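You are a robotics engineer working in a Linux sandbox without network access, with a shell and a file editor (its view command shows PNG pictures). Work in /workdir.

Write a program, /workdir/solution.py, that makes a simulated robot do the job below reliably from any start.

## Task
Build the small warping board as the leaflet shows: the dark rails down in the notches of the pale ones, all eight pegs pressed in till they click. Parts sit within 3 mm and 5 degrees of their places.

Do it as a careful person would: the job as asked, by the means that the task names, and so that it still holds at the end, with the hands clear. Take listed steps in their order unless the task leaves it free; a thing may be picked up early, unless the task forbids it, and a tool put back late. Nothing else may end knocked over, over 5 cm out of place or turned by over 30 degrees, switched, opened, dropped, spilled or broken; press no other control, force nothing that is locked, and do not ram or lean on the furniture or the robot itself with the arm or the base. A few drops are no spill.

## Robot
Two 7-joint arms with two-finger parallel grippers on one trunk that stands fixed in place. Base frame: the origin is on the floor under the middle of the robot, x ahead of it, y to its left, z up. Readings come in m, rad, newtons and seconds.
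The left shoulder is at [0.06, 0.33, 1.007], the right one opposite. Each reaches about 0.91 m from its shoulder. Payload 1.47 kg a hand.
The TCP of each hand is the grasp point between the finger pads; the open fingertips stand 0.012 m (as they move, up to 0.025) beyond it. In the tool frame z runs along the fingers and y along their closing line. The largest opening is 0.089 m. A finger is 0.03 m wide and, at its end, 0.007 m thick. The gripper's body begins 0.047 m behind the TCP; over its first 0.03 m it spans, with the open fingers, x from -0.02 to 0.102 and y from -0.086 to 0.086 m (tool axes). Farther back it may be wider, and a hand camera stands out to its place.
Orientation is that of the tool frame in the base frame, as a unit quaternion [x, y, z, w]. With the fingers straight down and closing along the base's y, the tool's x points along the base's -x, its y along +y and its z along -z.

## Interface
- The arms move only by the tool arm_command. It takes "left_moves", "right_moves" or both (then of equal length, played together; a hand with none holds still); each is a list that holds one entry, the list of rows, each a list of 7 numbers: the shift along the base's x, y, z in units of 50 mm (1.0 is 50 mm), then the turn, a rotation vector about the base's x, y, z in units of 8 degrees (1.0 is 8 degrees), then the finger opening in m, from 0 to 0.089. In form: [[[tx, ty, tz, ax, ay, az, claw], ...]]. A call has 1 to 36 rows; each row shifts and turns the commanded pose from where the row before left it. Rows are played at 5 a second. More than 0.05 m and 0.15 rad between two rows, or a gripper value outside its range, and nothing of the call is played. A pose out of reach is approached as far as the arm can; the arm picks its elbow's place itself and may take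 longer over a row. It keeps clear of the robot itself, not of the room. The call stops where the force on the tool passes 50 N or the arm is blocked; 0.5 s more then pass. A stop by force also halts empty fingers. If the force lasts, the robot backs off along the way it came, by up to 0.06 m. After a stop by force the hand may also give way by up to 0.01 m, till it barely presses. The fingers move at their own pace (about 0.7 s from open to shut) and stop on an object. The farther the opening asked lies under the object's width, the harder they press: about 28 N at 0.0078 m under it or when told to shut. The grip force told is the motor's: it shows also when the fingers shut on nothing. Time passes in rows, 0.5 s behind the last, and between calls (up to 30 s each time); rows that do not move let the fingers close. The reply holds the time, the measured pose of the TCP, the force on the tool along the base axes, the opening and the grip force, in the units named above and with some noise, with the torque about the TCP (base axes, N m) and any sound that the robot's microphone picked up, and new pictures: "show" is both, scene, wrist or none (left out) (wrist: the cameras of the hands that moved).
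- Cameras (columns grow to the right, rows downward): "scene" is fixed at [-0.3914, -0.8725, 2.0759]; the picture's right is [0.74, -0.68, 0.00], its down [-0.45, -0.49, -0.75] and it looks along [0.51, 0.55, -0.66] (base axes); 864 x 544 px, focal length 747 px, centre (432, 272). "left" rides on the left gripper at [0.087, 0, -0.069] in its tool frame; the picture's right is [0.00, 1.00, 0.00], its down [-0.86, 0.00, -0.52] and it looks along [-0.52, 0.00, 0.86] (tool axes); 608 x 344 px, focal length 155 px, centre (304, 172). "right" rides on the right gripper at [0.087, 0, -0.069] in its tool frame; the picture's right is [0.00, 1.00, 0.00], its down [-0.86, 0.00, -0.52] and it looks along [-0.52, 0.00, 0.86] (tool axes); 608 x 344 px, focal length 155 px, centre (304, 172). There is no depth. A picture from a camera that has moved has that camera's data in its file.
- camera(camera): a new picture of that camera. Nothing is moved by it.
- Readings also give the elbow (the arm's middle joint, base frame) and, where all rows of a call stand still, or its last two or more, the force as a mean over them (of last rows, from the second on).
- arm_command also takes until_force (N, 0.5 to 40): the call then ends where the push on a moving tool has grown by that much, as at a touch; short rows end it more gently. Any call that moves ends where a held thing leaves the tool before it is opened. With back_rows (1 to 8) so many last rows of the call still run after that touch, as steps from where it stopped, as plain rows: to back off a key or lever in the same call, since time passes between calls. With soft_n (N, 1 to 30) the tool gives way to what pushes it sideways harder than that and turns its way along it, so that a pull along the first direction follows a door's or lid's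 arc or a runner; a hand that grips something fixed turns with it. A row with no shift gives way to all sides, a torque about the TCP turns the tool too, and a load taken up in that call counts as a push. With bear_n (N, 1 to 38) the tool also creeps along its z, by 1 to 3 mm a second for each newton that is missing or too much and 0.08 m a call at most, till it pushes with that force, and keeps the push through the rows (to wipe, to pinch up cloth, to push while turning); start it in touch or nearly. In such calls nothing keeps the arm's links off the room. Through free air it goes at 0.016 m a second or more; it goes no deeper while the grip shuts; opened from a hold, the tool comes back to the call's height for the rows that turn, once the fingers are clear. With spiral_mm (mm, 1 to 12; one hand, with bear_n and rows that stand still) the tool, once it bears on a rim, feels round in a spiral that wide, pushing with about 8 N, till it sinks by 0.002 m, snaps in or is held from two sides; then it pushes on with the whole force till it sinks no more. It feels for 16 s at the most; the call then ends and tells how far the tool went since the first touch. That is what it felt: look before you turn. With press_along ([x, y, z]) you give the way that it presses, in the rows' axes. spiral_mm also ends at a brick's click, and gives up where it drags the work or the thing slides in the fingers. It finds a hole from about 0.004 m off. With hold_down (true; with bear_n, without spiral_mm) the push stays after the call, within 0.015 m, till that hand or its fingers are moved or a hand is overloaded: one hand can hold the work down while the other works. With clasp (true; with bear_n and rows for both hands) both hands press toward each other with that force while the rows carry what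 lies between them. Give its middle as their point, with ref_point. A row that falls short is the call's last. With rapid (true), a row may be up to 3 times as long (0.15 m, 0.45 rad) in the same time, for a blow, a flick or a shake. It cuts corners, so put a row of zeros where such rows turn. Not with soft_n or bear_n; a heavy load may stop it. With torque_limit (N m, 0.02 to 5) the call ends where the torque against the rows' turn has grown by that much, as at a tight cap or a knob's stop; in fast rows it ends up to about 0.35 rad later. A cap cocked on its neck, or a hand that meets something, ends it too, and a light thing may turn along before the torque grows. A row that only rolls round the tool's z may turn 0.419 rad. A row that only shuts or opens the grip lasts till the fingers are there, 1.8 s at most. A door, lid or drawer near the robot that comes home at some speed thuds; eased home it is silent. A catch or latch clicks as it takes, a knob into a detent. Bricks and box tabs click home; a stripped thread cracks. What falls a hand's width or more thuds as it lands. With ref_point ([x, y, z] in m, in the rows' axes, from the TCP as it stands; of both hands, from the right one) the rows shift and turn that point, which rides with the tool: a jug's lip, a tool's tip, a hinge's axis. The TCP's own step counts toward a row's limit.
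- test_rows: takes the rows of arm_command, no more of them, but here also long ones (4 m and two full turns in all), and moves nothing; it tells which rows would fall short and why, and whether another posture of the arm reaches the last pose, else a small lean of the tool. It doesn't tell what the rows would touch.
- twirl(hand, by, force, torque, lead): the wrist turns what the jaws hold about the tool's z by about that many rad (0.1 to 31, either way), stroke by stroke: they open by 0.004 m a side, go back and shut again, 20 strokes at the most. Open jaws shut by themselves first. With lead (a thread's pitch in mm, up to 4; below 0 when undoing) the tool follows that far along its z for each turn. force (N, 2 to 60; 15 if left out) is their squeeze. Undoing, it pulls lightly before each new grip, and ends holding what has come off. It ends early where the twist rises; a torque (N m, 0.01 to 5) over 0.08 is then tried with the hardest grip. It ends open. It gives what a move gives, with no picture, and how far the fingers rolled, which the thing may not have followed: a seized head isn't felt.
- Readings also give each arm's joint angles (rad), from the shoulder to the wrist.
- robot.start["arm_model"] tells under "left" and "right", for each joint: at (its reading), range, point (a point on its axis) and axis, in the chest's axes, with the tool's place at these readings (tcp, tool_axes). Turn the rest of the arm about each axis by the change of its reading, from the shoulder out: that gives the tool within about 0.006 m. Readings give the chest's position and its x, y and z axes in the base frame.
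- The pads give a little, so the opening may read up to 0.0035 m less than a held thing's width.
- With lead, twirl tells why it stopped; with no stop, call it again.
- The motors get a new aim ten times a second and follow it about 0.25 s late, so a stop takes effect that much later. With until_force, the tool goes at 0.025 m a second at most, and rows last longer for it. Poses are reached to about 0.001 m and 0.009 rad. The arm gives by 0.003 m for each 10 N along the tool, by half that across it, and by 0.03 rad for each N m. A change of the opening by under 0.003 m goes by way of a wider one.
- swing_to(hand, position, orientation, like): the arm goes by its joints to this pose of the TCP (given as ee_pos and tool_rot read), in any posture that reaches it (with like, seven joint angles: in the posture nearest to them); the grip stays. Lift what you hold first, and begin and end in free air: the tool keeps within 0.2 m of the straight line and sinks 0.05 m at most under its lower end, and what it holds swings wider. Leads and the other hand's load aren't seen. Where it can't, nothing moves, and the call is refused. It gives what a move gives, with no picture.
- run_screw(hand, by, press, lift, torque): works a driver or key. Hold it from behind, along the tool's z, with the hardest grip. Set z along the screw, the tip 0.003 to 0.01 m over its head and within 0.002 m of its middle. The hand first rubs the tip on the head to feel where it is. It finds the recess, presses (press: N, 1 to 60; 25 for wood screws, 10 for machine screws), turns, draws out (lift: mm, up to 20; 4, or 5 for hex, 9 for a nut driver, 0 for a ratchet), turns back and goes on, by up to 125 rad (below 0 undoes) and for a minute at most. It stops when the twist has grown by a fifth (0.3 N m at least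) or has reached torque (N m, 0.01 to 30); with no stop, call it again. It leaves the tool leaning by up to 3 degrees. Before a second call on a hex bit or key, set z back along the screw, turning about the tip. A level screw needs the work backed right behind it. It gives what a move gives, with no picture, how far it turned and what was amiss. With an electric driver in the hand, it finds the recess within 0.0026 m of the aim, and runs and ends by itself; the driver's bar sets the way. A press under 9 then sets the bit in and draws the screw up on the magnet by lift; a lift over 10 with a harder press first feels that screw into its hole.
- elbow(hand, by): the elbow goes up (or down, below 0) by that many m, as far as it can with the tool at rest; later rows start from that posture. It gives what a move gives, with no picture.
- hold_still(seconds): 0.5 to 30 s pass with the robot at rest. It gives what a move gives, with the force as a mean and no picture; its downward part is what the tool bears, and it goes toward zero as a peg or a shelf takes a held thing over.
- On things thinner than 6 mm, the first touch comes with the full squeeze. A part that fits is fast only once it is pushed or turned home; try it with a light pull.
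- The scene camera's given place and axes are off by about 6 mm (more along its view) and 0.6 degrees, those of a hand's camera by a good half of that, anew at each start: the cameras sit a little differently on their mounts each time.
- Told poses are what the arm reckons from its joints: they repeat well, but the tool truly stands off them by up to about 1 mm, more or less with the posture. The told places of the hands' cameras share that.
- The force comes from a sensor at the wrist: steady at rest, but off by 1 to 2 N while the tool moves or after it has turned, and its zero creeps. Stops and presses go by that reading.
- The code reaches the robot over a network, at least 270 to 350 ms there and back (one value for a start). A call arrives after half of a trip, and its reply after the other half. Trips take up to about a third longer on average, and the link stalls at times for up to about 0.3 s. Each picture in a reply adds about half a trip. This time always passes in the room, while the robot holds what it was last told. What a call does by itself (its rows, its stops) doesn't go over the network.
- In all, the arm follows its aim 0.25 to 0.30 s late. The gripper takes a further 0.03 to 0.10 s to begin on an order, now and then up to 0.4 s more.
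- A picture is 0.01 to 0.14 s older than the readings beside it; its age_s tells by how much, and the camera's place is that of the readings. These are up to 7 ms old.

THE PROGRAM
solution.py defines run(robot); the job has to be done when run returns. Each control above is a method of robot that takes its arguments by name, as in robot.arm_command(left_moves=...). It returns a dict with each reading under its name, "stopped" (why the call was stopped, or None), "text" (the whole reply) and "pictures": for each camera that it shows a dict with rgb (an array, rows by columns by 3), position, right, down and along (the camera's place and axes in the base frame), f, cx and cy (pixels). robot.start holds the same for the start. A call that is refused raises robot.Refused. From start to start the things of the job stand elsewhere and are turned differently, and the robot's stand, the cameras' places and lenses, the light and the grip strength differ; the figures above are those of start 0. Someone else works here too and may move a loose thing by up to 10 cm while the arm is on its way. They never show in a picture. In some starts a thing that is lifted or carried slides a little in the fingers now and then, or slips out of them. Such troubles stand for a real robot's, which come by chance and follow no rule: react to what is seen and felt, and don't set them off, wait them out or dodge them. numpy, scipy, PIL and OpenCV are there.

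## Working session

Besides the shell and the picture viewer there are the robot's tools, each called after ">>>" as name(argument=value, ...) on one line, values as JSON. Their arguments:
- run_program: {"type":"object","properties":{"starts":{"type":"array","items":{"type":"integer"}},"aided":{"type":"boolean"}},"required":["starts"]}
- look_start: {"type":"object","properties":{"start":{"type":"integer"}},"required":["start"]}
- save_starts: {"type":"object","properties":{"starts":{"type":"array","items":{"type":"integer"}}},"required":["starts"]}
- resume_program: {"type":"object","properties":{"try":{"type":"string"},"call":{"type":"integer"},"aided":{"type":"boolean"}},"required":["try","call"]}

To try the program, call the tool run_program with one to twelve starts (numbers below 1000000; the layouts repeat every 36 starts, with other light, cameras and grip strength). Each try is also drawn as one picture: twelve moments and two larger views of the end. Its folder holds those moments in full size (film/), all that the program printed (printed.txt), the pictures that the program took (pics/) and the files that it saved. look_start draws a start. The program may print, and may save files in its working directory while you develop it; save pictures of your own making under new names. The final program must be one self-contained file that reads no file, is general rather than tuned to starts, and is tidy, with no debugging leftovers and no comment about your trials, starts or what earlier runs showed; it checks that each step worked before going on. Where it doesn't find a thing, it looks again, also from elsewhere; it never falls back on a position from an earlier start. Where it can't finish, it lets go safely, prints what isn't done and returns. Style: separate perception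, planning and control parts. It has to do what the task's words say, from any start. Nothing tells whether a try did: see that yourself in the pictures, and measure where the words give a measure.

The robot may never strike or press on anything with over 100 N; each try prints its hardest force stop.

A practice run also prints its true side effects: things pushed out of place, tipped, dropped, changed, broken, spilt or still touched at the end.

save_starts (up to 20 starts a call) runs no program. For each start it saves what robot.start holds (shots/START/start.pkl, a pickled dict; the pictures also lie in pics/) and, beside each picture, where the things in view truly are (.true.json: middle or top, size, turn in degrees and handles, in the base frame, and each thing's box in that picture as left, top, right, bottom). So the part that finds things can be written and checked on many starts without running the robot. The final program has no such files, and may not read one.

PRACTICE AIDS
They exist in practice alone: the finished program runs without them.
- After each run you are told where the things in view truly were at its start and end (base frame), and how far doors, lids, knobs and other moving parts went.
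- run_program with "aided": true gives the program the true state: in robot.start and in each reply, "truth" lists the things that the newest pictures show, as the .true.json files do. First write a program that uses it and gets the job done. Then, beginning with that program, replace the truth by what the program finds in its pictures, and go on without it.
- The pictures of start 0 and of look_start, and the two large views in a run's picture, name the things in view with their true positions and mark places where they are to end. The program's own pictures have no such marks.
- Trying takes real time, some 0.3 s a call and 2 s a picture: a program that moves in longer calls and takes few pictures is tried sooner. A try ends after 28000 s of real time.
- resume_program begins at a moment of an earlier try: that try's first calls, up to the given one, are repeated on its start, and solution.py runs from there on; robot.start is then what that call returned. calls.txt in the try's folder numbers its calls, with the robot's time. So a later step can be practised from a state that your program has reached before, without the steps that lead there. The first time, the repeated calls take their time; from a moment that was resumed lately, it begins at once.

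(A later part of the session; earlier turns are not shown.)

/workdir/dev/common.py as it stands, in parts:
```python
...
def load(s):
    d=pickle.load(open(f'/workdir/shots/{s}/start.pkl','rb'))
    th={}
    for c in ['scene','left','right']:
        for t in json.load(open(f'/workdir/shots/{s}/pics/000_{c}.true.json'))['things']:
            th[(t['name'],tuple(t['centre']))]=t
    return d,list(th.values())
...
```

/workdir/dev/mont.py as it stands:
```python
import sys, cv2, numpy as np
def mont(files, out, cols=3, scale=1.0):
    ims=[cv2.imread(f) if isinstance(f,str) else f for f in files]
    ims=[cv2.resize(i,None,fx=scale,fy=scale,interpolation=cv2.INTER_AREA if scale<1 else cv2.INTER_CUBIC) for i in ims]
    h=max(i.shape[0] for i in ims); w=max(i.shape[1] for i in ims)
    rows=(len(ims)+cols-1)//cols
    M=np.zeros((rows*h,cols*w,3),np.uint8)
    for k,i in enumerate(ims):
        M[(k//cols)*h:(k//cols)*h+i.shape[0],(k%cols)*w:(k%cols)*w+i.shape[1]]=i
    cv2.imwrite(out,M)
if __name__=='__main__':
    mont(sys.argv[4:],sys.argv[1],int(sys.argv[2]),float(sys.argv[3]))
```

```bash
cd /workdir/dev; cat src/60_job.py
```

```text
# =============================================================================
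# The job
# =============================================================================

LOOK_DOWN = 31 * DEG  # the lean at which a hand's camera looks straight down
ELBOW_UP_POSTURE = (0, -0.6, 0, 2.5, 0, 1.0, 0)
MAX_STEPS = 70


class Job:
    """Looks, plans one step, carries it out and checks it, until the board is built."""

    def __init__(self, robot):
        self.arms = {hand: Arm(robot, hand) for hand in SIDE}
        self.bench = Bench()
        self.reach = Reach(robot.start)
        self.planner = Planner(self.bench, self.reach)
        self.doubted = set()

    # ---- moving about -------------------------------------------------------

    def station(self, hand):
        """Where a hand overlooks the table."""
        return tool_pose(self.reach.shoulder[hand] + (0.43, -0.03 * SIDE[hand], 0.04), 0, LOOK_DOWN)

    def rest_pose(self, hand):
        """Where a hand is out of the other's way."""
        return tool_pose(self.reach.shoulder[hand] + (0.28, 0.03 * SIDE[hand], 0), 0)

    def unfold(self, arm):
        """Brings a hand in from its side, and turns its camera outward the way its wrist allows."""
        station = self.station(arm.hand)
        height = max(arm.pose.p[2], station.p[2])
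        inward = Pose((arm.pose.p[0] * 0.7 + station.p[0] * 0.3, station.p[1], height), arm.pose.R)
        arm.raise_elbow()
        half_turn = -np.sign(arm.joints[6]) * np.pi / 2
        arm.move(inward, Pose(station.p, arm.pose.R).turned(half_turn * UP), station)

    def go(self, arm, goal, look=False):
        """Takes a hand to a pose in free air."""
        if not arm.held_width:
            arm.raise_elbow()
        way = self.planner.route(arm.hand, arm.pose, goal, arm.gap)
        arm.move(*way, pace=STEADY if arm.held_width else FAST, look=look)

    def withdraw(self, arm, goal):
        """Takes an empty hand to a pose high up near the robot."""
        if np.linalg.norm(arm.pose.p - goal.p) < 0.01:
            return
        try:
            self.go(arm, goal)
        except Setback:
            if arm.pose.p[2] < self.bench.table_z + 0.19:
                raise
            arm.swing(goal, ELBOW_UP_POSTURE)

    def travel(self, arm, goal):
        """Takes a hand to a pose over the table from where it is to look."""
        for other in self.arms.values():
            if other is not arm:
                self.withdraw(other, self.rest_pose(other.hand))
        self.go(arm, goal, look=True)

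    # ---- looking ------------------------------------------------------------

    def view(self, arm):
        picture = arm.picture()
        return self.bench.view(arm.hand, picture, arm.told)

    def overview(self, offset=0.0):
        for hand, arm in self.arms.items():
            self.withdraw(arm, self.station(hand).shifted(offset * np.array([1, -1.5 * SIDE[hand], 0])))
        return [self.view(arm) for arm in self.arms.values()]

    def get_acquainted(self, offset):
        """Finds everything, and calibrates the hand cameras on the rails."""
        overview = self.overview(offset)
        if not self.bench.discover(overview):
            raise Setback("not all of the parts are to be seen")
        views = list(overview)
        for hand, arm in self.arms.items():
            y = SIDE[hand] * np.clip(SIDE[hand] * self.planner.board().p[1], 0.0, 0.1)
            spot = (self.reach.shoulder[hand][0] + 0.55, y, self.bench.table_z + 0.16)
            for yaw, lean in ((80, 0), (-20, 0), (-120, 0), (-35, 35)):
                self.travel(arm, tool_pose(spot, SIDE[hand] * yaw * DEG, lean * DEG))
                views.append(self.view(arm))
        if not self.bench.calibrate(views):
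            raise Setback("the pictures do not agree with each other")
        self.bench.track(overview)
        self.bench.measure_surroundings(overview)

    def look(self, arm, *needed):
        """Brings the bench up to date with a picture in which the needed things have to show."""
        view = self.view(arm)
        seen, gone = self.bench.track([view])
        arm.correct(view.told_tool, view.tool)
        amiss = [body for body in needed if body not in seen] + [body for body in gone if body not in self.doubted]
        if amiss:
            self.doubted.update(amiss)
            raise Setback(f"a {NAMES[amiss[0].kind]} is not where it was")

    def lookouts(self, point, spread):
        """Three close views of the table around a point."""
        hand = min(SIDE, key=lambda hand: self.reach.radius(hand, point))
        outward = self.reach.outward(hand, point)
        middle = self.reach.shoulder[hand] + np.clip(self.reach.radius(hand, point) - 0.05, 0.5, 0.68) * heading(outward)
        views = []
        for turn in (60, 180, 300):
            spot = middle + spread * heading(outward + turn * DEG)
            self.travel(self.arms[hand], tool_pose((*spot[:2], self.bench.table_z + 0.15), outward, LOOK_DOWN))
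            views.append(self.view(self.arms[hand]))
        return views

    def search(self, views):
        for group in self.bench.groups(self.bench.lost):
            if self.bench.search(views, group[0]):
                self.bench.track(views)

    def take_stock(self):
        """Looks over the table, and finds again whatever has moved: first where it was, then all along."""
        views = self.overview()
        seen, gone = self.bench.track(views)
        if not self.bench.fastened and any(rail in gone for rail in self.bench.frame):
            self.bench.frame = []
        for body in self.bench.resting:
            if body in gone or body not in seen:
                self.bench.lose(body)
        if all(body.kind != "peg" or body.holder for body in self.bench.lost):
            self.search(views)
        (near, right), (_, left) = self.bench.table_limits
        points = [group[0].bar.p for group in self.bench.groups(self.bench.lost)]
        points += [np.array([near + 0.18, y, 0]) for y in np.linspace(left - 0.08, right + 0.15, 4)]
        for point in points:
            if self.bench.lost:
                views = self.lookouts(point, 0.06)
                self.bench.track(views)
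                self.search(views)

    # ---- taking and letting go ----------------------------------------------

    def grasp(self, arm, body, grip):
        """Looks at a body from close by, lowers the open fingers around it and closes them."""
        arm.set_opening(OPENING[body.kind])
        self.travel(arm, (body.pose @ grip).raised(0.045))
        self.look(arm, body)
        tool = body.pose @ grip
        arm.move(tool.at_height(arm.pose.p[2]))
        blocked = arm.feel(tool, 6) and arm.pose.p[2] > tool.p[2] + 0.003
        if blocked or not arm.grip(BAR_SIZE[body.kind][1]):
            arm.set_opening(OPENING[body.kind])
            self.rise(arm)
            body.holder = None
            self.bench.lose(body)
            raise Setback(f"the fingers did not get hold of a {NAMES[body.kind]}")
        origin = next((hole for hole in self.bench.sockets + self.bench.holes if self.bench.peg_in(hole) is body), body.pose)
        self.bench.load = Load(arm.hand, body, arm.pose.inverse() @ body.pose, origin)
        body.holder = None

    def release(self, arm):
        load, self.bench.load = self.bench.load, None
        load.body.pose = arm.pose @ load.pose
        arm.set_opening(OPENING[load.body.kind])

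    def rise(self, arm):
        """Lifts the open fingers clear of what lies between them, as far as the arm can."""
        arm.push(arm.pose.raised(0.055), pace=STEADY)

    def empty_hands(self):
        """Puts a held body back where it came from; failing that, sets it down where it is."""
        if not self.bench.load:
            return
        hand, body, _, origin = self.bench.load
        arm = self.arms[hand]
        if arm.held_width and origin:
            self.bench.load = self.bench.load._replace(origin=None)
            if isinstance(origin, Hole):
                self.enter(arm, origin)
            else:
                self.travel(arm, (origin @ self.bench.load.pose.inverse()).raised(0.04))
        if arm.held_width:
            arm.feel(arm.pose.at_height(self.bench.table_z + 0.02), 5)
        self.release(arm)
        self.bench.lose(body)
        self.rise(arm)

    # ---- the steps ----------------------------------------------------------

    def drag(self, arm, step):
        arm.set_opening(0.0)
        self.travel(arm, (step.body.pose @ step.touch).raised(0.03))
        self.look(arm, step.body)
        touch = step.body.pose @ step.touch
        arm.move(touch.raised(0.02))
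        if not arm.feel(touch.raised(-0.008), 4):
            raise Setback("the fingertips found nothing to pull")
        pressing = arm.pose.raised(-0.004)
        arm.push(pressing, pressing.shifted(step.shift))
        step.body.pose = step.body.pose.shifted(step.shift)
        self.bench.lose(step.body)
        self.rise(arm)
        self.take_stock()

    def carry(self, arm, step):
        body, target = step.body, step.target
        self.grasp(arm, body, step.grip)
        for attempt in range(3):
            goal = target @ self.bench.load.pose.inverse()
            self.travel(arm, goal.raised(0.045).shifted(-0.03 * (body.kind == "dark") * heading(tool_yaw(goal))))
            self.look(arm, body, *(self.bench.of_kind("pale") if step.joins else ()))
            if step.joins:
                target = self.planner.joint_target(body, target)
            goal = target @ self.bench.load.pose.inverse()
            if self.seat(arm, goal) if step.joins and body.kind == "dark" else self.lay(arm, goal, step.joins):
                break
        else:
            raise Setback(f"a {NAMES[body.kind]} does not go down into its place")
        self.release(arm)
        self.rise(arm)
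        self.look(arm, body)

    def lay(self, arm, goal, precisely):
        """Lowers the held body onto the table; tells whether it got there."""
        arm.move(goal.raised(0.03))
        if arm.feel(goal.raised(0.001), 5) and arm.pose.p[2] > goal.p[2] + 0.004:
            return False
        if precisely:
            arm.settle(goal.raised(0.001), joints("pale", self.bench.load.pose), 0.0004)
        return True

    def seat(self, arm, goal):
        """Lowers a dark rail into the notches; tells whether it got all the way down.

        Where it rests on their rims it is rubbed to and fro, at first so lightly
        that an end which has found its notch does not tip all the way into it.
        """
        along, across = (goal @ self.bench.load.pose).R.T[:2]
        arm.move(goal.raised(0.035), goal.raised(0.024))
        for stage in range(4):
            arm.feel(goal.raised(-0.002), 4)
            rim = arm.pose.p[2]
            if rim < goal.p[2] + 0.003:
                arm.push(goal.raised(-0.007), goal)
                return True
            for stroke, depth in ((1.5, 3.5), (2, 3.5), (2.5, 4), (3.5, 4), (4, 8), (6, 12)):
                pressing = goal.at_height(rim - depth / 1000)
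                arm.push(*(pressing.shifted(stroke / 1000 * sign * way)
                           for way in (along, across) for sign in (0, 1, -1, 0)), pace=0.0012)
                if arm.pose.p[2] < max(pressing.p[2], goal.p[2]) + 0.0015:
                    break
            else:
                return False
        return False

    def enter(self, arm, hole):
        """Brings the held peg's tenon into a hole, feeling round for it if it lands on the rim."""
        for spiral in (4, 7, 10):
            arm.push(arm.pose.raised(TENON_LENGTH + 0.012), pace=2 * SLOW)
            cost, goal = self.planner.seated_tool(arm.hand, arm.pose, self.bench.load.pose, hole, Space(self.bench))
            if not np.isfinite(cost):
                break
            in_board = hole in self.bench.holes
            self.travel(arm, self.planner.vantage(arm.hand, goal) if in_board else goal.raised(TENON_LENGTH + 0.02))
            self.look(arm, hole.holder)
            goal = upright_tool(goal, self.bench.load.pose, hole.seat)
            self.go(arm, goal.raised(TENON_LENGTH + 0.006))
            arm.feel(goal.raised(0.004), 5)
            if arm.pose.p[2] > goal.p[2] + 0.010:
                arm.press(14, spiral_mm=spiral)
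            if arm.clicked or arm.pose.p[2] < goal.p[2] + 0.010:
                return
        raise Setback("a peg does not find its hole")

    def insert(self, arm, step):
        peg, hole = step.body, step.hole
        self.grasp(arm, peg, step.grip)
        if self.bench.load.origin is not hole:
            self.enter(arm, hole)
        for force in (16, 22, 30):
            if hole in self.bench.holes and not arm.clicked:
                arm.press(force)
        self.release(arm)
        if arm.clicked:
            peg.pose, peg.holder = Pose(hole.seat), hole.holder
            self.bench.fastened.append(peg)
        else:
            self.bench.lose(peg)
        self.rise(arm)
        if not arm.clicked:
            self.take_stock()

    # ---- the whole ----------------------------------------------------------

    def next_step(self):
        if not self.bench.fastened:
            joined = self.planner.joined_rails()
            self.bench.frame = self.bench.of_kind("pale") + joined if joined else []
        return None if any(body.kind != "peg" for body in self.bench.lost) else self.planner.next_step()

    def work(self):
        """Goes on step by step; after a setback, and before it stops, it takes stock."""
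        actions = {Carry: self.carry, Drag: self.drag, Insert: self.insert}
        in_doubt, idle = False, 0
        for count in range(MAX_STEPS):
            step = None
            try:
                if self.bench.table_limits is None:
                    self.get_acquainted(0.02 * (count % 4))
                elif in_doubt:
                    self.empty_hands()
                    self.take_stock()
                step = self.next_step()
                if step:
                    actions[type(step)](self.arms[step.hand], step)
                    self.doubted.clear()
                elif in_doubt and (idle >= 2 or not self.planner.open_holes()):
                    return
                in_doubt, idle = not step, 0 if step else idle + 1
            except Setback as setback:
                print(f"Taking stock: {setback}.")
                in_doubt = True
                if step:
                    self.planner.troubles.append((step.hand, self.arms[step.hand].pose))

    def finish(self):
        """Lets go, takes the hands clear, and says how far the job got."""
        for attempt in range(3):
            with contextlib.suppress(Setback):
                self.empty_hands()
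                for hand, arm in self.arms.items():
                    self.withdraw(arm, self.station(hand))
                break
        if len(self.bench.frame) < 4:
            print("Not done: the four rails are not joined, and no peg is in.")
        elif self.planner.open_holes():
            print(f"Not done: {len(self.planner.open_holes())} of the eight pegs have not clicked in.")
        else:
            print("Done: the rails are joined, and all eight pegs have clicked.")


def run(robot):
    job = Job(robot)
    try:
        for arm in job.arms.values():
            with contextlib.suppress(Setback):
                job.unfold(arm)
        job.work()
    finally:
        job.finish()
```

```bash
cd /workdir; ls runs | tail -8; cat dev/ed.py dev/replay.py; cut -c1-260 runs/011_start7/log.txt | head -120
```

```text
010_start4
010_start6
010_start7
010_start8
011_start1
011_start3
011_start6
011_start7
def sub(path, old, new, count=1):
    path='/workdir/dev/src/'+{'G':'10_geometry.py','V':'20_vision.py','B':'30_bench.py','P':'40_plan.py','C':'50_control.py','J':'60_job.py','D':'90_debug.py'}[path]
    s=open(path).read(); assert old in s, (path, old); open(path,'w').write(s.replace(old,new,count))
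def span(path, first, upto, new):
    path='/workdir/dev/src/'+{'G':'10_geometry.py','V':'20_vision.py','B':'30_bench.py','P':'40_plan.py','C':'50_control.py','J':'60_job.py','D':'90_debug.py'}[path]
    s=open(path).read(); a=s.index(first); b=s.index(upto,a+1) if upto else len(s); open(path,'w').write(s[:a]+new+s[b:])
# replays a recorded run offline and draws the fits:  replay.py RUN [call numbers...]
import sys,pickle,importlib.util,os,numpy as np,cv2
from mont import mont
def module(path):
    sp=importlib.util.spec_from_file_location('S',path); S=importlib.util.module_from_spec(sp); sp.loader.exec_module(S); return S
class End(BaseException): pass
class Fake:
    class Refused(Exception): pass
    def __init__(s,rec,last=None): s.rec=rec; s.i=0; s.start={**rec[0][2],'replay':True}; s.last=last or len(rec)-1
    def __getattr__(s,n):
        def call(**kw):
            s.i+=1
            if s.i>s.last: raise End()
            r=s.rec[s.i][2]; return {**r,'pictures':dict(r['pictures'])}
        return call
def draw(S,view,scene,k=3):
    im=cv2.resize(np.clip(view.image*200,0,255).astype('u1')[...,::-1],None,fx=k,fy=k,interpolation=cv2.INTER_CUBIC)
    for b in scene:
        m=S.match_edges(view,b,scene,2)
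        if m is None or not len(m.points): continue
        P,e,_=S.misfits(m); px=view.project(P)[0]
        for p,f,ee in zip(px,m.found,e):
            cv2.circle(im,tuple(int(v) for v in np.round(((p+.5)*k-.5)*16)),16,(0,255,0) if f and abs(ee)<.8 else (255,0,255) if f else (255,0,0),-1,cv2.LINE_AA,4)
    return im
def run(folder,calls,code=None,crop=(150,20,460,260),k=2,cols=2,quiet=False):
    code=code or (folder+'/solution.py' if os.path.exists(folder+'/solution.py') else '/workdir/solution.py')
    S=module(code); rec=pickle.load(open(folder+'/rec.pkl','rb')); F=Fake(rec,max(calls) if calls else None); ims=[]
    def after(b,r,c,views,*a,**kw):
        if F.i in calls:
            for v in views:
                im=draw(S,v,b.bodies,k)[crop[1]*k:crop[3]*k,crop[0]*k:crop[2]*k].copy(); cv2.putText(im,str(F.i),(5,20),0,.7,(0,0,255),2); ims.append(im)
    S._wrap(S.Bench,'track',None,after)
    try: S.run(F)
    except End: pass
    if ims: mont(ims,'/workdir/dev/a.png',cols)
    return S
if __name__=='__main__':
    S=run('/workdir/runs/'+sys.argv[1],[int(a) for a in sys.argv[2:]],os.environ.get('CODE'),**eval(os.environ.get('OPT','{}')))
    print('\n'.join(l[:200] for l in S._LOG[-int(os.environ.get('TAIL',3)):]))
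[1 1.7] EXTRA {'left hand out of reach, approached as far as the arm can': 'row 1'}
[1 1.7]   elbow left 1.061 [0.0908, 0.2389, 1.289] -> 0.447 [0.0701, 0.309, 1.3041] [-0.1  0.2 -0.2]
[3 12.9] EXTRA {'right hand out of reach, approached as far as the arm can': 'row 15 (row 15: joint 7 at its end (1 is at the shoulder); short by 0.001 m and 0.14 rad)'}
[4 13.9] EXTRA {'right hand out of reach, approached as far as the arm can': 'row 1 (row 1: joint 7 at its end (1 is at the shoulder); short by 0.0 m and 0.14 rad)'}
[4 13.9] SETBACK the right arm does not reach its goal
[6 16.7] search 1.1s True pale[592.2 102.6 758.1]y68.2 in None err [ 1.2 -0.4  8.1]
[6 16.7] search 1.1s True pale[775.  233.2 742.3]y-85.2 in None err [ 9.   2.2 -7.7]
[6 16.7] search 0.8s True dark[ 728.5 -283.4  756. ]y4.5 in None err [ 2.5 -4.4  6. ]
[6 16.7] search 0.7s True dark[ 647.  -129.5  753.8]y9.1 in None err [ 1.  -5.5  3.8]
[6 16.7]   level_off pale [2.9 3.6]
[6 16.7]   level_off pale [-15.1 -10.1]
[6 16.7]   level_off dark [1.  1.1]
[6 16.7]   level_off dark [-1.1 -1. ]
[6 16.7] search 2.6s True stand[622.1 401.3 757.4]y56.6 in None err [ 1.1 -0.7  5.4]
[6 16.7] discover 9.4s True
[7 27.4] EXTRA {'right hand out of reach, approached as far as the arm can': 'row 1'}
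[8 28.5] EXTRA {'right hand out of reach, approached as far as the arm can': 'row 1 (row 1: joint 7 at its end (1 is at the shoulder); short by 0.011 m and 0.14 rad)'}
[9 29.5] EXTRA {'right hand out of reach, approached as far as the arm can': 'row 1 (row 1: joint 7 at its end (1 is at the shoulder); short by 0.011 m and 0.14 rad)'}
[9 29.5] SETBACK the right arm does not reach its goal
[12 39.1] EXTRA {'left hand out of reach, approached as far as the arm can': 'row 1'}
[12 39.1]   elbow left 0.695 [0.2569, 0.325, 1.2302] -> 0.557 [0.2499, 0.3109, 1.235] [-0.2  0.1  0.6]
[14 44.7] EXTRA {'left hand out of reach, approached as far as the arm can': 'row 1'}
[14 44.7]   elbow left 0.808 [0.2632, 0.3368, 1.2251] -> 0.468 [0.245, 0.3019, 1.238] [ 0.3  0.  -0.6]
[16 50.5] EXTRA {'left hand out of reach, approached as far as the arm can': 'row 1'}
[16 50.5]   elbow left 0.745 [0.261, 0.3301, 1.2272] -> 0.3 [0.2391, 0.2859, 1.2411] [ 0.2 -0.1  0.3]
[20 62.9] EXTRA {'right hand out of reach, approached as far as the arm can': 'row 1'}
[22 68.7] EXTRA {'right hand out of reach, approached as far as the arm can': 'row 1'}
[22 68.7]   elbow right 0.651 [0.2839, -0.2721, 1.1939] -> 0.115 [0.254, -0.2269, 1.208] [-0.8  0.9  0.3]
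[24 74.3] EXTRA {'right hand out of reach, approached as far as the arm can': 'row 1'}
[24 74.3]   elbow right 0.419 [0.269, -0.254, 1.204] -> 0.129 [0.254, -0.229, 1.2089] [0.1 0.1 0.2]
[25 78.2] calibrate 2.3s True
[25 78.2]   track 0.6s pa98/373 pa97/342 da97/281 da92/289 st94/202 pe95/40 pe81/44 pe87/58 pe94/57 pe84/51 pe100/51 pe88/54 pe100/55 gone 
[25 78.2] table 0.7408 [[ 505. -345.] [ 855.  533.]] Area([907.5 286.2 740.8]y0.0 [100.  248.7]) err [0.5 0.7 0.8] [0.5 0.1 0.8] [ 0.7 -0.6  0.8] [ 0.2 -0.4  0.8]
[25 78.2] next_step 0.3s Carry(pale[591.5 103.7 750.8]y68.1 right [ 0.   0.  16.3]y0l0 [587.  100.  750.8]y90.0 False)
[27 86.0]   track 0.3s pa88/214 pa93/78 da88/61 gone 
[29 90.6]   feel False off [ 0.2  0.3 -0.5] F [ 0.  -0.1  0.3]
[31 95.5]   track 0.3s pa*79/124 pa93/114 da100/8 gone 
[31 95.5]   load moved pale [ 0.6 -0.2 -0.2] deg [-0.  -0.1 -0.1] in tool [ 0.1  0.2 16.3] err [0.1 1.6 1.2] seen True
[33 99.5]   feel False off [ 0.  -0.3 -0.2] F [-0.3 -0.2 -1.3]
[36 103.9]   level_off pale [0.2 0.3]
[36 103.9]   track 0.3s pa90/220 pa95/124 da100/30 gone 
[36 103.9] next_step 0.2s Carry(pale[767.3 231.6 750.8]y-84.3 left [-26.8   0.   19.3]y0l15 [731.  100.  750.8]y-90.0 True)
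[39 114.0]   track 0.3s pa96/145 pa95/204 st96/29 pe100/7 gone 
[41 118.8]   feel False off [-0.5 -0.3 -0.8] F [ 0.   0.1 -0.1]
[43 123.1]   track 0.3s pa99/218 pa*90/115 gone 
[43 123.1]   load moved pale [ 0.2 -0.1  0.1] deg [ 0.  -0.1 -0.1] in tool [21.1 -0.4 25. ] err [ 0.8 -0.2  1. ] seen True
[45 127.1]   feel False off [-0.5  0.3  0. ] F [ 0.   0.1 -0.9]
[49 133.9]   settle 4 [[-0.2 -0.2 -0. ] [ 0.1 -0.2 -0.5]]
[52 138.3]   level_off pale [0.1 0.2]
[52 138.3]   track 0.3s pa97/219 pa98/212 gone 
[52 138.3]   pales: shear 0.06 spacing 0.45 -0.11
[52 138.3] next_step 0.2s Carry(dark[ 646.2 -124.4  750.8]y9.1 right [ 0.   0.  16.3]y0l0 [659.3 -15.7 750.8]y0.1 True)
[54 146.4]   track 0.2s pa93/195 pa96/91 da92/106 da98/170 gone 
[54 146.4]   pales: shear -0.16 spacing 0.13 -0.26
[56 151.0]   feel False off [0.2 0.1 0. ] F [0.6 0.  0.3]
[58 155.7]   track 0.4s pa94/174 pa88/126 da100/30 da*79/114 st97/43 gone 
[58 155.7]   load moved dark [-0.1  0.3 -0.2] deg [-0.   0.1  0.1] in tool [-0.5 -0.4 16.6] err [0.1 0.7 1.1] seen True
[58 155.7]   pales: shear -0.25 spacing 0.57 -0.27
[60 159.8]   feel True off [ 0.3  0.8 12. ] F [ 0.6  0.  -0.7]
[61 164.9]   push off [ 0.7 -0.2  2.7] z 776.5 F [-1.  -0.   3.8]
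[62 169.8]   push off [-0.3 -0.9 -0.1] z 773.7 F [ 0.1 -0.8 -0.6]
[63 171.3]   feel True off [-0.1 -0.2  2.1] F [-0.3 -0.2  0.8]
[64 173.4]   push off [-0.3  0.   0.1] z 767.4 F [ 0.4 -0.2  0.2]
[67 177.8]   level_off dark [0. 1.]
[67 177.8]   track 0.4s pa86/184 pa96/175 da93/73 da85/170 st97/48 pe90/10 gone 
[67 177.8]   pales: shear -0.15 spacing -0.08 0.33
[67 177.8] next_step 0.0s Carry(dark[ 726.5 -279.8  750.8]y4.2 right [-28.5   0.   20.5]y0l30 [657.9 213.1 750.8]y0.2 True)
[68 181.2]   track 0.4s pa100/12 pa93/49 da99/157 da100/105 gone 
[68 181.2]   pales: shear -0.15 spacing -0.08 0.33
[70 185.9]   feel False off [-0.2 -0.   0.5] F [ 0.2 -0.2  0.2]
[72 194.6]   track 0.3s pa81/150 pa98/182 da*94/120 da89/155 st97/119 pe76/53 pe100/24 pe100/34 pe100/14 pe100/31 pe90/11 pe100/20 gone 
[72 194.6]   load moved dark [0.4 0.2 0.4] deg [-0.   0.2 -0.1] in tool [15.  -0.5 32.5] err [-0.6  0.3  0.8] seen True
[72 194.6]   pales: shear -0.06 spacing 0.24 0.68
[74 198.2]   feel True off [-0.3 -0.7 22.6] F [-0.5 -0.3 -0.2]
[75 203.0]   push off [ 0.5 -0.3 -0.4] z 787.9 F [-0.4  0.2 -0.3]
[76 204.6]   feel True off [ 0.5 -0.3 10.8] F [ 0.2  0.1 -1.4]
[77 209.5]   push off [-0.8 -0.7  1.1] z 777.6 F [ 0.2  0.3 -0.9]
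[78 211.0]   feel False off [-0.5 -0.5  3. ] F [ 0.  -0.5  2.7]
[79 213.0]   push off [-0.7 -0.5  0.6] z 771.8 F [ 0.1 -0.1 -0.6]
[82 217.6]   level_off dark [ 0.5 -0.1]
[82 217.6]   track 0.3s pa89/148 pa96/190 da91/169 da90/155 st95/81 pe95/40 pe100/7 pe74/44 pe100/19 pe100/30 pe87/16 pe100/25 pe88/9 gone 
[82 217.6]   pales: shear 0.09 spacing 0.16 0.34
[82 217.6] next_step 0.2s Insert(peg[604.2 324.2 747.8]ax[ 0.  0. 10.] left [-1.1  1.1 80.8]y-45l15 Hole(dark[658.3 -15.4 750.8]y0.3 0.0720 0))
[84 221.0] EXTRA {'right hand out of reach, approached as far as the arm can': 'row 1'}
[84 221.0]   elbow right -0.665 [0.2039, -0.0802, 1.0777] -> -0.349 [0.225, -0.0968, 1.0919] [0.  0.1 0.5]
[86 228.7]   track 0.5s pa87/196 pa90/181 da100/156 da95/94 st87/126 pe92/65 pe0/6 pe83/42 pe96/59 pe90/66 pe96/58 pe91/61 pe92/57 gone 
[86 228.7]   pales: shear 0.07 spacing 0.22 0.39
[88 233.6]   feel False off [ 0.3  0.7 -0.1] F [ 0.1  0.  -0.2]
[91 241.2]   track 0.3s pa77/49 pa95/202 da100/98 da81/166 pe*81/38 gone 
[91 241.2]   load moved peg [-0.3  1.3 -0.2] deg [ 0.7  0.5 -0. ] in tool [-21.4  -0.   78.3] err [-0.2  0.6  0.4] seen True
[91 241.2]   pales: shear 0.04 spacing 0.19 0.35
[93 245.5]   feel True off [ 0.1  0.1 11.5] F [ 0.1 -0.1 -0.2]
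[94 250.3] STOPPED stopped in row 8 (left hand): it sank and bears again, or is held from two sides; the commanded pose is now the measured one
[94 250.3] heard snap
[94 250.3] EXTRA {'the left tool went since the first touch': [0.0011, -0.0005, -0.0059]}
[94 250.3]   press (14,) {'spiral_mm': 4} went [  1.6  -0.8 -16. ] z 823.4 F [-1.1  0.7  5.9]
[96 253.4] next_step 0.2s Insert(peg[554.9 356.6 747.8]ax[ 0.  0. 10.] left [-0.9  1.2 80.8]y-53l15 Hole(dark[658.7 -15.8 750.8]y0.2 -0.0720 0))
[97 258.1]   track 0.4s pa68/166 pa98/110 da98/134 da100/54 st92/114 pe96/66 pe55/29 pe100/58 pe91/56 pe96/63 pe100/30 pe91/58 gone 
[99 263.0]   feel False off [-0.5 -0.5 -0.6] F [-0.1 -0.1 -0.1]
[102 270.4]   track 0.2s pa98/50 pa94/195 da96/112 da92/141 pe55/29 pe*88/36 gone 
[102 270.4]   load moved peg [-1.7  1.1 -0.3] deg [1. 1. 0.] in tool [-20.6   0.3  77.8] err [-0.5 -0.1  0.2] seen True
[104 274.7]   feel True off [-0.2 -0.6 12.5] F [0.2 0.2 0.3]
[105 278.7] STOPPED stopped in row 8 (left hand): it sank and bears again, or is held from two sides; the commanded pose is now the measured one
[105 278.7] EXTRA {'the left tool went since the first touch': [-0.0018, -0.0009, -0.014]}
[105 278.7]   press (14,) {'spiral_mm': 4} went [ -1.   -1.3 -14.2] z 825.5 F [-1.   1.2  6.2]
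[106 281.1]   press (16,) {} went [ 3.  -2.2 -1.4] z 824.1 F [-3.8  2.9 12.7]
[107 283.6] heard snap
[107 283.6]   press (22,) {} went [ 1.1 -0.6 -1.5] z 822.6 F [-5.2  3.3 20.2]
[109 287.2] next_step 0.1s Insert(peg[632.  365.  747.8]ax[ 0.  0. 10.] left [-0.9  1.2 80.8]y-53l15 Hole(dark[657.7 212.2 750.8]y0.6 0.0720 0))
[111 293.5]   track 0.2s pa98/166 pa91/147 da100/155 da98/68 st87/128 pe88/18 pe65/66 pe91/56 pe96/50 pe95/65 pe91/57 gone 
[113 298.2]   feel False off [ 0.5 -0.2 -0.6] F [-0.1  0.   0.2]
[116 304.7]   level_off pale [-0.1  0.2]
[116 304.7]   track 0.3s pa98/110 pa74/193 da94/88 da93/101 st97/93 pe82/57 pe81/33 pe*78/32 pe100/22 pe100/30 gone 
[116 304.7]   load moved peg [-0.8  1.1 -0.1] deg [ 0.9  0.6 -0. ] in tool [-21.4  -0.6  77.7] err [ 0.1  0.4 -0.1] seen True
[118 308.9]   feel True off [ 0.6 -0.4 11.4] F [0.1 0.1 0.2]
[119 312.7] STOPPED stopped in row 8 (left hand): it sank and bears again, or is held from two sides; the commanded pose is now the measured one
[119 312.7] EXTRA {'the left tool went since the first touch': [-0.0002, -0.0002, -0.0126]}
[119 312.7]   press (14,) {'spiral_mm': 4} went [ -0.1  -0.3 -12.2] z 826.0 F [-1.5  0.6  6.1]
[120 315.2]   press (16,) {} went [ 2.3 -0.4 -1. ] z 825.0 F [-4.7  0.9 12.9]
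[121 317.6] heard snap
```

```bash
cd /workdir; cut -c1-220 runs/011_start3/log.txt | head -50; head -20 runs/011_start3/calls.txt | cut -c1-200
```

```text
[1 1.5] EXTRA {'left hand out of reach, approached as far as the arm can': 'row 1'}
[1 1.5]   elbow left -1.614 [0.184, 0.4359, 1.2559] -> -2.162 [0.146, 0.3449, 1.2911] [-0.2  0.1  0.1]
[3 12.9] EXTRA {'right hand out of reach, approached as far as the arm can': 'row 15 (row 15: joint 7 at its end (1 is at the shoulder); short by 0.002 m and 0.105 rad)'}
[4 14.0] EXTRA {'right hand out of reach, approached as far as the arm can': 'row 1 (row 1: joint 7 at its end (1 is at the shoulder); short by 0.001 m and 0.122 rad)'}
[4 14.0] SETBACK the right arm does not reach its goal
[5 15.2] EXTRA {'right hand out of reach, approached as far as the arm can': 'row 1'}
[5 15.2]   elbow right -0.449 [0.3218, -0.469, 0.982] -> -0.45 [0.3218, -0.469, 0.982] [ 0.  -0.1  0. ]
[6 16.4] EXTRA {'right hand out of reach, approached as far as the arm can': 'row 1 (row 1: joint 7 at its end (1 is at the shoulder); short by 0.001 m and 0.14 rad)'}
[7 17.6] EXTRA {'right hand out of reach, approached as far as the arm can': 'row 1 (row 1: joint 7 at its end (1 is at the shoulder); short by 0.001 m and 0.14 rad)'}
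[7 17.6] SETBACK the right arm does not reach its goal
[10 25.4] search 1.1s False pale[ 0. -0.  0.]y0.0 in None err [-619.    2. -750.]
[10 25.4] discover 3.9s False
[10 25.4] SETBACK not all of the parts are to be seen
[11 31.3] EXTRA {'left hand out of reach, approached as far as the arm can': 'row 1'}
[11 31.3]   elbow left -2.377 [-0.032, 0.1748, 1.2441] -> -2.803 [-0.046, 0.2802, 1.2801] [-0.4 -0.1  0.2]
[15 36.9] search 1.1s False pale[ 0. -0.  0.]y0.0 in None err [-619.    2. -750.]
[15 36.9] discover 3.9s False
[15 36.9] SETBACK not all of the parts are to be seen
[16 42.3] EXTRA {'left hand out of reach, approached as far as the arm can': 'row 1'}
[16 42.3]   elbow left -2.641 [-0.027, 0.2669, 1.2849] -> -2.824 [-0.026, 0.2972, 1.2899] [-0.4  0.2  0. ]
[20 48.1] search 0.9s False pale[-0.  0.  0.]y0.0 in None err [-619.    2. -750.]
[20 48.1] discover 3.2s False
[20 48.1] SETBACK not all of the parts are to be seen
[21 52.8] EXTRA {'left hand out of reach, approached as far as the arm can': 'row 1'}
[25 58.5] search 1.0s False pale[-0.  0. -0.]y0.0 in None err [-619.    2. -750.]
[25 58.5] discover 3.8s False
[25 58.5] SETBACK not all of the parts are to be seen
[26 64.0] EXTRA {'left hand out of reach, approached as far as the arm can': 'row 1'}
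[26 64.0]   elbow left -2.473 [0.0199, 0.2751, 1.2969] -> -2.78 [0.0269, 0.308, 1.302] [0.  0.4 0. ]
[30 70.5] search 1.0s False pale[-0.  0. -0.]y0.0 in None err [-619.    2. -750.]
[30 70.5] discover 3.6s False
[30 70.5] SETBACK not all of the parts are to be seen
[31 75.5] EXTRA {'left hand out of reach, approached as far as the arm can': 'row 1'}
[35 81.2] search 1.1s False pale[-0. -0. -0.]y0.0 in None err [-619.    2. -750.]
[35 81.2] discover 3.8s False
[35 81.2] SETBACK not all of the parts are to be seen
[36 86.6] EXTRA {'left hand out of reach, approached as far as the arm can': 'row 1'}
[36 86.6]   elbow left -2.63 [-0.0271, 0.2649, 1.2841] -> -2.801 [-0.026, 0.2941, 1.2901] [-0.1 -0.1  0. ]
[40 93.9] search 1.0s False pale[-0. -0. -0.]y0.0 in None err [-619.    2. -750.]
[40 93.9] discover 3.6s False
[40 93.9] SETBACK not all of the parts are to be seen
[41 99.0] EXTRA {'left hand out of reach, approached as far as the arm can': 'row 1'}
[45 104.6] search 1.0s False pale[-0. -0. -0.]y0.0 in None err [-619.    2. -750.]
[45 104.6] discover 3.8s False
[45 104.6] SETBACK not all of the parts are to be seen
[46 110.1] EXTRA {'left hand out of reach, approached as far as the arm can': 'row 1'}
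[46 110.1]   elbow left -2.452 [0.0199, 0.273, 1.2961] -> -2.702 [0.026, 0.3009, 1.301] [ 0.   0.1 -0.2]
[50 116.5] search 1.1s False pale[ 0. -0. -0.]y0.1 in None err [-619.    2. -750.]
[50 116.5] discover 3.8s False
[50 116.5] SETBACK not all of the parts are to be seen
1 1.5 s elbow
2 8.8 s arm_command
3 12.9 s arm_command
4 14.0 s arm_command
5 15.2 s elbow
6 16.4 s arm_command
7 17.6 s arm_command
8 22.5 s swing_to
9 23.9 s arm_command
10 25.4 s arm_command
11 31.3 s elbow
12 32.6 s arm_command
13 34.0 s arm_command
14 35.4 s arm_command
15 36.9 s arm_command
16 42.3 s elbow
17 43.7 s arm_command
18 45.2 s arm_command
19 46.5 s arm_command
20 48.1 s arm_command
```

```bash
cd /workdir; cat > dev/x5.py <<'E'
import pickle,numpy as np
np.set_printoptions(precision=2,suppress=True,linewidth=250)
for s in range(36):
    d=pickle.load(open(f'/workdir/shots/{s}/start.pkl','rb'))
    print(s,*[np.array(d[k]) for k in ('left_ee_pos','left_joint angles','right_ee_pos','right_joint angles')], round(d['chest position'][2],2))
print(d['arm_model']['left']['range'])
E
python3 dev/x5.py; sed -n 121,260p runs/011_start7/log.txt | cut -c1-200 | grep -v "EXTRA {'.* hand out\|STOPPED stopped in row 8"
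```

```text
0 [0.23 0.57 0.99] [-0.83 -0.64 -0.1   2.54 -0.06  1.24  2.25] [ 0.45 -0.12  1.  ] [ 0.59 -0.11 -0.08  2.07 -0.01  1.17 -2.63] 1.01
1 [0.29 0.51 1.09] [-0.9  -0.64  0.16  2.25  0.1   1.52  2.38] [ 0.56 -0.33  1.  ] [ 1.89 -0.69 -1.52  1.79 -0.7   1.44 -2.65] 1.01
2 [0.31 0.64 1.09] [-0.57 -0.27 -0.28  1.96 -0.07  1.45  2.31] [ 0.46 -0.08  0.99] [ 0.46 -0.02  0.1   2.01  0.    1.15 -2.58] 1.01
3 [0.55 0.22 0.99] [ 2.1  -0.55 -1.61  1.83 -0.56  1.33 -2.51] [ 0.45 -0.12  1.  ] [ 0.58 -0.11 -0.08  2.08 -0.01  1.17 -2.63] 1.01
4 [0.27 0.54 1.09] [-0.73 -0.62 -0.04  2.25 -0.02  1.52  2.39] [ 0.42 -0.2   1.08] [ 1.41 -0.53 -0.8   2.02 -0.37  1.51 -2.44] 1.01
5 [0.27 0.54 1.03] [-0.74 -0.64 -0.04  2.43 -0.03  1.35  2.37] [ 0.43 -0.18  1.08] [ 1.44 -0.47 -0.83  1.99 -0.34  1.49 -2.44] 1.01
6 [0.44 0.14 1.03] [ 0.7  -0.18 -0.22  2.06 -0.04  1.26 -2.64] [ 0.42 -0.2   1.03] [ 1.39 -0.56 -0.83  2.18 -0.41  1.39 -2.42] 1.01
7 [0.49 0.4  1.05] [-1.41 -0.38  1.06  1.96  0.34  1.39  2.7 ] [ 0.49 -0.11  1.05] [ 0.4   0.    0.07  1.79  0.    1.35 -2.67] 1.01
8 [0.42 0.2  1.01] [ 0.66 -0.34 -0.28  2.24 -0.1   1.23 -2.71] [ 0.41 -0.21  1.06] [ 1.39 -0.57 -0.8   2.11 -0.41  1.47 -2.42] 1.01
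9 [0.26 0.54 1.04] [-0.75 -0.64 -0.04  2.38 -0.03  1.4   2.36] [ 0.42 -0.19  1.03] [ 1.42 -0.5  -0.85  2.14 -0.38  1.37 -2.43] 1.01
10 [0.25 0.56 1.  ] [-0.77 -0.64 -0.09  2.52 -0.05  1.26  2.32] [ 0.43 -0.17  1.02] [ 1.44 -0.41 -0.88  2.12 -0.33  1.31 -2.44] 1.01
11 [0.41 0.22 1.09] [ 0.92 -0.45 -0.47  2.06 -0.2   1.48 -2.64] [ 0.58 -0.27  1.  ] [-1.01  0.67  1.5   1.69 -0.68  1.43 -2.56] 1.01
12 [0.33 0.63 1.07] [-0.98 -0.27  0.13  2.03  0.03  1.38  2.27] [ 0.44 -0.13  1.02] [ 0.82 -0.16 -0.32  2.05 -0.05  1.24 -2.62] 1.01
13 [0.34 0.61 1.03] [-0.94 -0.27  0.14  2.13  0.04  1.28  2.33] [ 0.43 -0.17  1.04] [ 1.44 -0.41 -0.87  2.08 -0.31  1.35 -2.45] 1.01
14 [0.35 0.61 1.09] [-0.94 -0.27  0.14  1.97  0.04  1.43  2.33] [ 0.44 -0.14  1.01] [ 1.45 -0.3  -0.89  2.09 -0.25  1.25 -2.48] 1.01
15 [0.25 0.55 1.05] [-0.71 -0.64 -0.11  2.37 -0.07  1.42  2.35] [ 0.44 -0.15  1.06] [ 1.51 -0.37 -0.9   1.99 -0.29  1.4  -2.44] 1.01
16 [0.24 0.56 1.04] [-0.76 -0.65 -0.11  2.41 -0.07  1.38  2.31] [ 0.45 -0.09  0.99] [ 0.47 -0.05  0.07  2.04  0.    1.16 -2.6 ] 1.01
17 [0.3 0.5 1.1] [-0.91 -0.63  0.18  2.2   0.11  1.56  2.38] [ 0.42 -0.2   1.04] [ 1.4  -0.57 -0.83  2.15 -0.42  1.41 -2.41] 1.01
18 [0.42 0.19 1.06] [ 1.18 -0.42 -0.66  2.1  -0.26  1.39 -2.54] [ 0.45 -0.11  1.04] [ 0.61 -0.11 -0.09  1.95 -0.01  1.3  -2.62] 1.01
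19 [0.32 0.64 1.08] [-1.01 -0.27  0.12  2.    0.03  1.41  2.24] [ 0.43 -0.16  1.04] [ 1.45 -0.38 -0.87  2.07 -0.29  1.33 -2.46] 1.01
20 [0.3  0.65 1.09] [-0.15 -0.34 -0.64  1.95 -0.2   1.47  2.4 ] [ 0.44 -0.14  1.01] [ 1.08 -0.2  -0.57  2.1  -0.11  1.21 -2.58] 1.01
21 [0.5  0.34 1.02] [-1.61  0.64  1.92  1.99 -0.6   1.43 -2.67] [ 0.39 -0.06  1.06] [ 0.64 -0.19  0.04  1.97  0.01  1.37 -2.46] 1.01
22 [0.26 0.55 0.98] [-0.73 -0.63 -0.08  2.55 -0.05  1.22  2.36] [ 0.44 -0.16  1.05] [ 1.45 -0.36 -0.86  2.04 -0.28  1.36 -2.46] 1.01
23 [0.51 0.19 0.99] [ 0.18 -0.01  0.11  1.99  0.    1.16 -2.84] [ 0.56 -0.31  1.01] [ 1.92 -0.7  -1.49  1.78 -0.7   1.47 -2.6 ] 1.01
24 [0.27 0.54 1.06] [-0.73 -0.64 -0.04  2.34 -0.02  1.44  2.38] [ 0.44 -0.14  1.01] [ 1.02 -0.19 -0.51  2.08 -0.1   1.23 -2.59] 1.01
25 [0.56 0.34 1.01] [ 1.88 -0.81 -1.44  1.77 -0.8   1.52 -2.59] [ 0.38 -0.1   1.06] [ 0.86 -0.29 -0.2   2.05 -0.06  1.38 -2.46] 1.01
26 [0.25 0.56 1.03] [-0.73 -0.65 -0.12  2.41 -0.07  1.38  2.33] [ 0.44 -0.15  1.04] [ 1.45 -0.32 -0.87  2.03 -0.25  1.33 -2.47] 1.01
27 [0.5  0.2  0.99] [ 1.88 -0.5  -1.37  2.02 -0.51  1.27 -2.44] [ 0.59 -0.2   0.99] [-0.5   0.33  0.85  1.69 -0.26  1.24 -2.72] 1.01
28 [0.25 0.55 0.99] [-0.85 -0.64 -0.    2.53  0.    1.25  2.29] [ 0.45 -0.1   1.01] [ 0.53 -0.08 -0.01  2.01  0.    1.22 -2.62] 1.01
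29 [0.41 0.21 1.09] [ 0.94 -0.41 -0.48  2.03 -0.18  1.47 -2.63] [ 0.45 -0.23  1.09] [ 1.74 -0.73 -1.02  1.91 -0.6   1.65 -2.34] 1.01
30 [0.26 0.55 0.99] [-0.82 -0.63 -0.    2.54 -0.    1.24  2.32] [ 0.45 -0.11  1.03] [ 0.53 -0.1  -0.01  1.97 -0.    1.27 -2.62] 1.01
31 [0.26 0.54 1.08] [-0.75 -0.63 -0.04  2.26 -0.03  1.5   2.36] [ 0.43 -0.18  1.04] [ 1.43 -0.45 -0.85  2.1  -0.34  1.37 -2.44] 1.01
32 [0.28 0.53 1.09] [-0.83 -0.62  0.05  2.24  0.03  1.52  2.36] [ 0.44 -0.14  1.02] [ 1.01 -0.2  -0.51  2.08 -0.1   1.23 -2.59] 1.01
33 [0.29 0.66 1.05] [-0.62 -0.28 -0.29  2.07 -0.08  1.35  2.26] [ 0.39 -0.07  1.06] [ 0.65 -0.21  0.03  1.99  0.01  1.36 -2.47] 1.01
34 [0.28 0.52 1.07] [-0.81 -0.63  0.07  2.3   0.04  1.47  2.38] [ 0.48 -0.24  0.99] [ 1.32 -0.31 -1.01  2.12 -0.28  1.2  -2.71] 1.01
35 [0.43 0.17 1.06] [ 0.69 -0.26 -0.25  2.04 -0.07  1.35 -2.67] [ 0.42 -0.21  1.04] [ 1.4  -0.58 -0.84  2.17 -0.43  1.4  -2.41] 1.01
[[-3.05433, 3.05433], [-2.02458, 2.05949], [-3.05433, 3.05433], [-0.05236, 3.15905], [-3.05433, 3.05433], [-1.65806, 3.10669], [-3.05433, 3.05433]]
[121 317.6]   press (22,) {} went [ 1.4 -0.5 -2. ] z 823.0 F [-7.1  1.5 19.9]
[123 321.6] next_step 0.1s Insert(peg[582.4 398.2 747.8]ax[ 0.  0. 10.] left [-1.   1.2 80.8]y-49l15 Hole(dark[657.3 210.6 750.5]y1.0 -0.0720 0))
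[125 327.0]   level_off pale [-20.7 -15.9]
[125 327.0]   track 0.2s pa79/132 pa97/106 da93/130 da78/55 st96/114 pe46/39 pe93/66 pe40/30 pe83/55 pe73/65 pe84/65 gone 
[127 331.8]   feel False off [-0.1 -0.2  0.1] F [ 0.  -0.2  0.2]
[130 338.8]   track 0.4s pa19/116 pa11/177 da0/92 da0/116 st97/141 pe16/59 pe28/39 pe14/61 pe*73/38 pe91/36 pe100/24 pe100/33 gone [pale[579.2  84.  750.8]y90.2 pale[729.9  98.  776.4]y-89.3 dark[656.
[130 338.8]   load moved peg [-1.5  1.4 -0.8] deg [ 1.1  1.  -0. ] in tool [-21.3   0.1  78.9] err [-2.3  2.3  0.2] seen True
[130 338.8] SETBACK a dark rail is not where it was
[132 345.1]   level_off pale [-14.6 -15.8]
[132 345.1]   track 0.4s pa72/125 pa1/80 da5/144 da7/28 st90/110 pe46/28 pe*92/26 pe57/28 pe97/48 pe70/60 pe96/66 gone 
[132 345.1]   load moved peg [ 1.2 -1.1  0.2] deg [-0.9 -0.9  0. ] in tool [-19.7  -0.1  79.3] err [-1.2 -1.3  0.2] seen True
[134 349.4]   feel False off [0.  0.2 0.4] F [0.  0.1 0.1]
[135 350.9]   feel True off [ 0.2  0.1 68.5] F [-0.3  0.   0.2]
[137 354.0] TAKE STOCK
[139 357.8]   elbow right -0.553 [-0.0749, -0.465, 1.236] -> -0.213 [-0.0867, -0.366, 1.2628] [0.5 0.4 0.2]
[142 362.6]   level_off pale [  6.4 -10.1]
[142 362.6]   track 0.5s pa80/231 pa1/286 da14/245 da3/237 st93/246 pe10/110 pe6/110 pe0/104 pe76/65 pe88/50 pe90/53 pe100/54 gone [pale[728.   97.8 798. ]y-89.3 dark[654.9 210.8 789.1]y1.0 dark[657.9
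[146 372.4]   track 0.1s st84/389 pe92/169 pe88/143 pe86/173 pe91/140 gone 
[146 372.4] search 2.8s True peg[577.7 400.8 746.7]ax[ 0.1  0.  10. ] in stand err [-0.  -0.2  0.2]
[146 372.4]   track 0.2s st84/384 pe90/84 pe92/169 pe87/143 pe86/173 pe91/139 gone 
[146 372.4] search 4.0s False pale[586.4  86.8 749. ]y89.8 in None err [ 0.4 -8.2 -1. ]
[148 383.7]   elbow left 0.469 [0.164, 0.3221, 1.286] -> 0.468 [0.164, 0.3221, 1.286] [0.  0.2 0.1]
[151 389.3]   track 0.1s st98/304 pe90/32 pe96/96 pe100/8 pe100/43 pe100/21 gone 
[151 389.3] search 4.6s False pale[586.4  86.8 749. ]y89.8 in None err [ 0.4 -8.2 -1. ]
[154 401.0]   elbow left 0.494 [0.1829, 0.4199, 1.2631] -> 0.195 [0.1929, 0.3869, 1.267] [ 0.1 -0.4  0.2]
[156 405.3]   track 0.2s st84/273 pe100/9 pe91/149 pe22/31 pe84/162 pe73/153 gone 
[156 405.3] search 4.9s False pale[586.4  86.8 749. ]y89.8 in None err [ 0.4 -8.2 -1. ]
[161 419.5]   track 0.3s st92/261 pe94/53 pe85/140 pe96/99 pe92/155 pe93/113 gone 
[161 419.5] search 5.5s False pale[586.4  86.8 749. ]y89.8 in None err [ 0.4 -8.2 -1. ]
[163 429.1]   elbow left 0.389 [0.251, 0.3089, 1.235] -> 0.161 [0.239, 0.28, 1.239] [-0.2 -0.2  0.3]
[165 433.4]   track 0.2s st97/77 pe100/21 pe100/17 gone 
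[165 433.4] search 5.0s False pale[586.4  86.8 749. ]y88.7 in None err [ 0.4 -8.2 -1. ]
[169 450.4]   track 0.2s st96/31 gone 
[169 450.4] search 5.4s False pale[586.4  86.8 749. ]y79.7 in None err [ 0.4 -8.2 -1. ]
[169 450.4] TAKE STOCK
[173 463.3]   track 0.2s st98/252 pe95/63 pe80/65 pe81/49 pe84/53 pe98/54 gone 
[173 463.3] search 4.1s False pale[586.4  86.8 749. ]y79.5 in None err [ 0.4 -8.2 -1. ]
[177 477.2]   track 0.3s st99/302 pe93/31 pe95/97 pe100/9 pe100/44 pe100/20 gone 
[177 477.2] search 5.6s False pale[0. 0. 0.]y79.5 in None err [-586.  -95. -750.]
[180 491.7]   track 0.2s st85/273 pe88/9 pe91/151 pe13/30 pe83/161 pe75/152 gone 
[182 499.1] Traceback (most recent call last):
  File "solution.py", line 1867, in run
    try: _run(_Proxy(robot))
         ~~~~^^^^^^^^^^^^^^^
  File "solution.py", line 1787, in run
    job.work()
    ~~~~~~~~^^
  File "solution.py", line 1751, in work
    self.take_stock()
    ~~~~~~~~~~~~~~~^^
  File "solution.py", line 1826, in g
    t = _tm.process_time(); r = f(self, *a, **k); _ST['dt'] = _tm.process_time() - t
                                ~^^^^^^^^^^^^^^^
  File "solution.py", line 1578, in take_stock
    self.search(views)
    ~~~~~~~~~~~^^^^^^^
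  File "solution.py", line 1557, in search
    if self.bench.search(views, group[0]):
       ~~~~~~~~~~~~~~~~~^^^^^^^^^^^^^^^^^
  File "solution.py", line 1826, in g
    t = _tm.process_time(); r = f(self, *a, **k); _ST['dt'] = _tm.process_time() - t
                                ~^^^^^^^^^^^^^^^
  File "solution.py", line 750, in search
    fit(views, group, scene, [sliding(group, 0.02, 0.1)], (8, 4))
    ~~~^^^^^^^^^^^^^^^^^^^^^^^^^^^^^^^^^^^^^^^^^^^^^^^^^^^^^^^^^^
  File "solution.py", line 1832, in fit
    _ST['ag'] = _fit(*a, **k); return _ST['ag']
                ~~~~^^^^^^^^^
  File "solution.py", line 480, in fit
    matched = [m for view in views for body in bodies if (m := match_edges(view, body, scene, span))]
                                                               ~~~~~~~~~~~^^^^^^^^^^^^^^^^^^^^^^^^^
  File "solution.py", line 370, in match_edges
    edges = visible_edges(view, body, scene)
  File "solution.py", line 319, in visible_edges
    edges = peg_edges(body.pose.local(view.camera.p)) if body.kind == "peg" else EDGES[body.kind]
            ~~~~~~~~~^^^^^^^^^^^^^^^^^^^^^^^^^^^^^^^^
  File "solution.py", line 310, in peg_edges
    edges.append(line_samples(side + low * UP, side + high * UP))
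                 ~~~~~~~~~~~~^^^^^^^^^^^^^^^^^^^^^^^^^^^^^^^^^^^
  File "solution.py", line 280, in line_samples
    shares = np.linspace(0.003 / length, 1 - 0.003 / length, max(2, int(length / spacing)))
                                                                    ~~~^^^^^^^^^^^^^^^^^^
ValueError: cannot convert float NaN to integer
```

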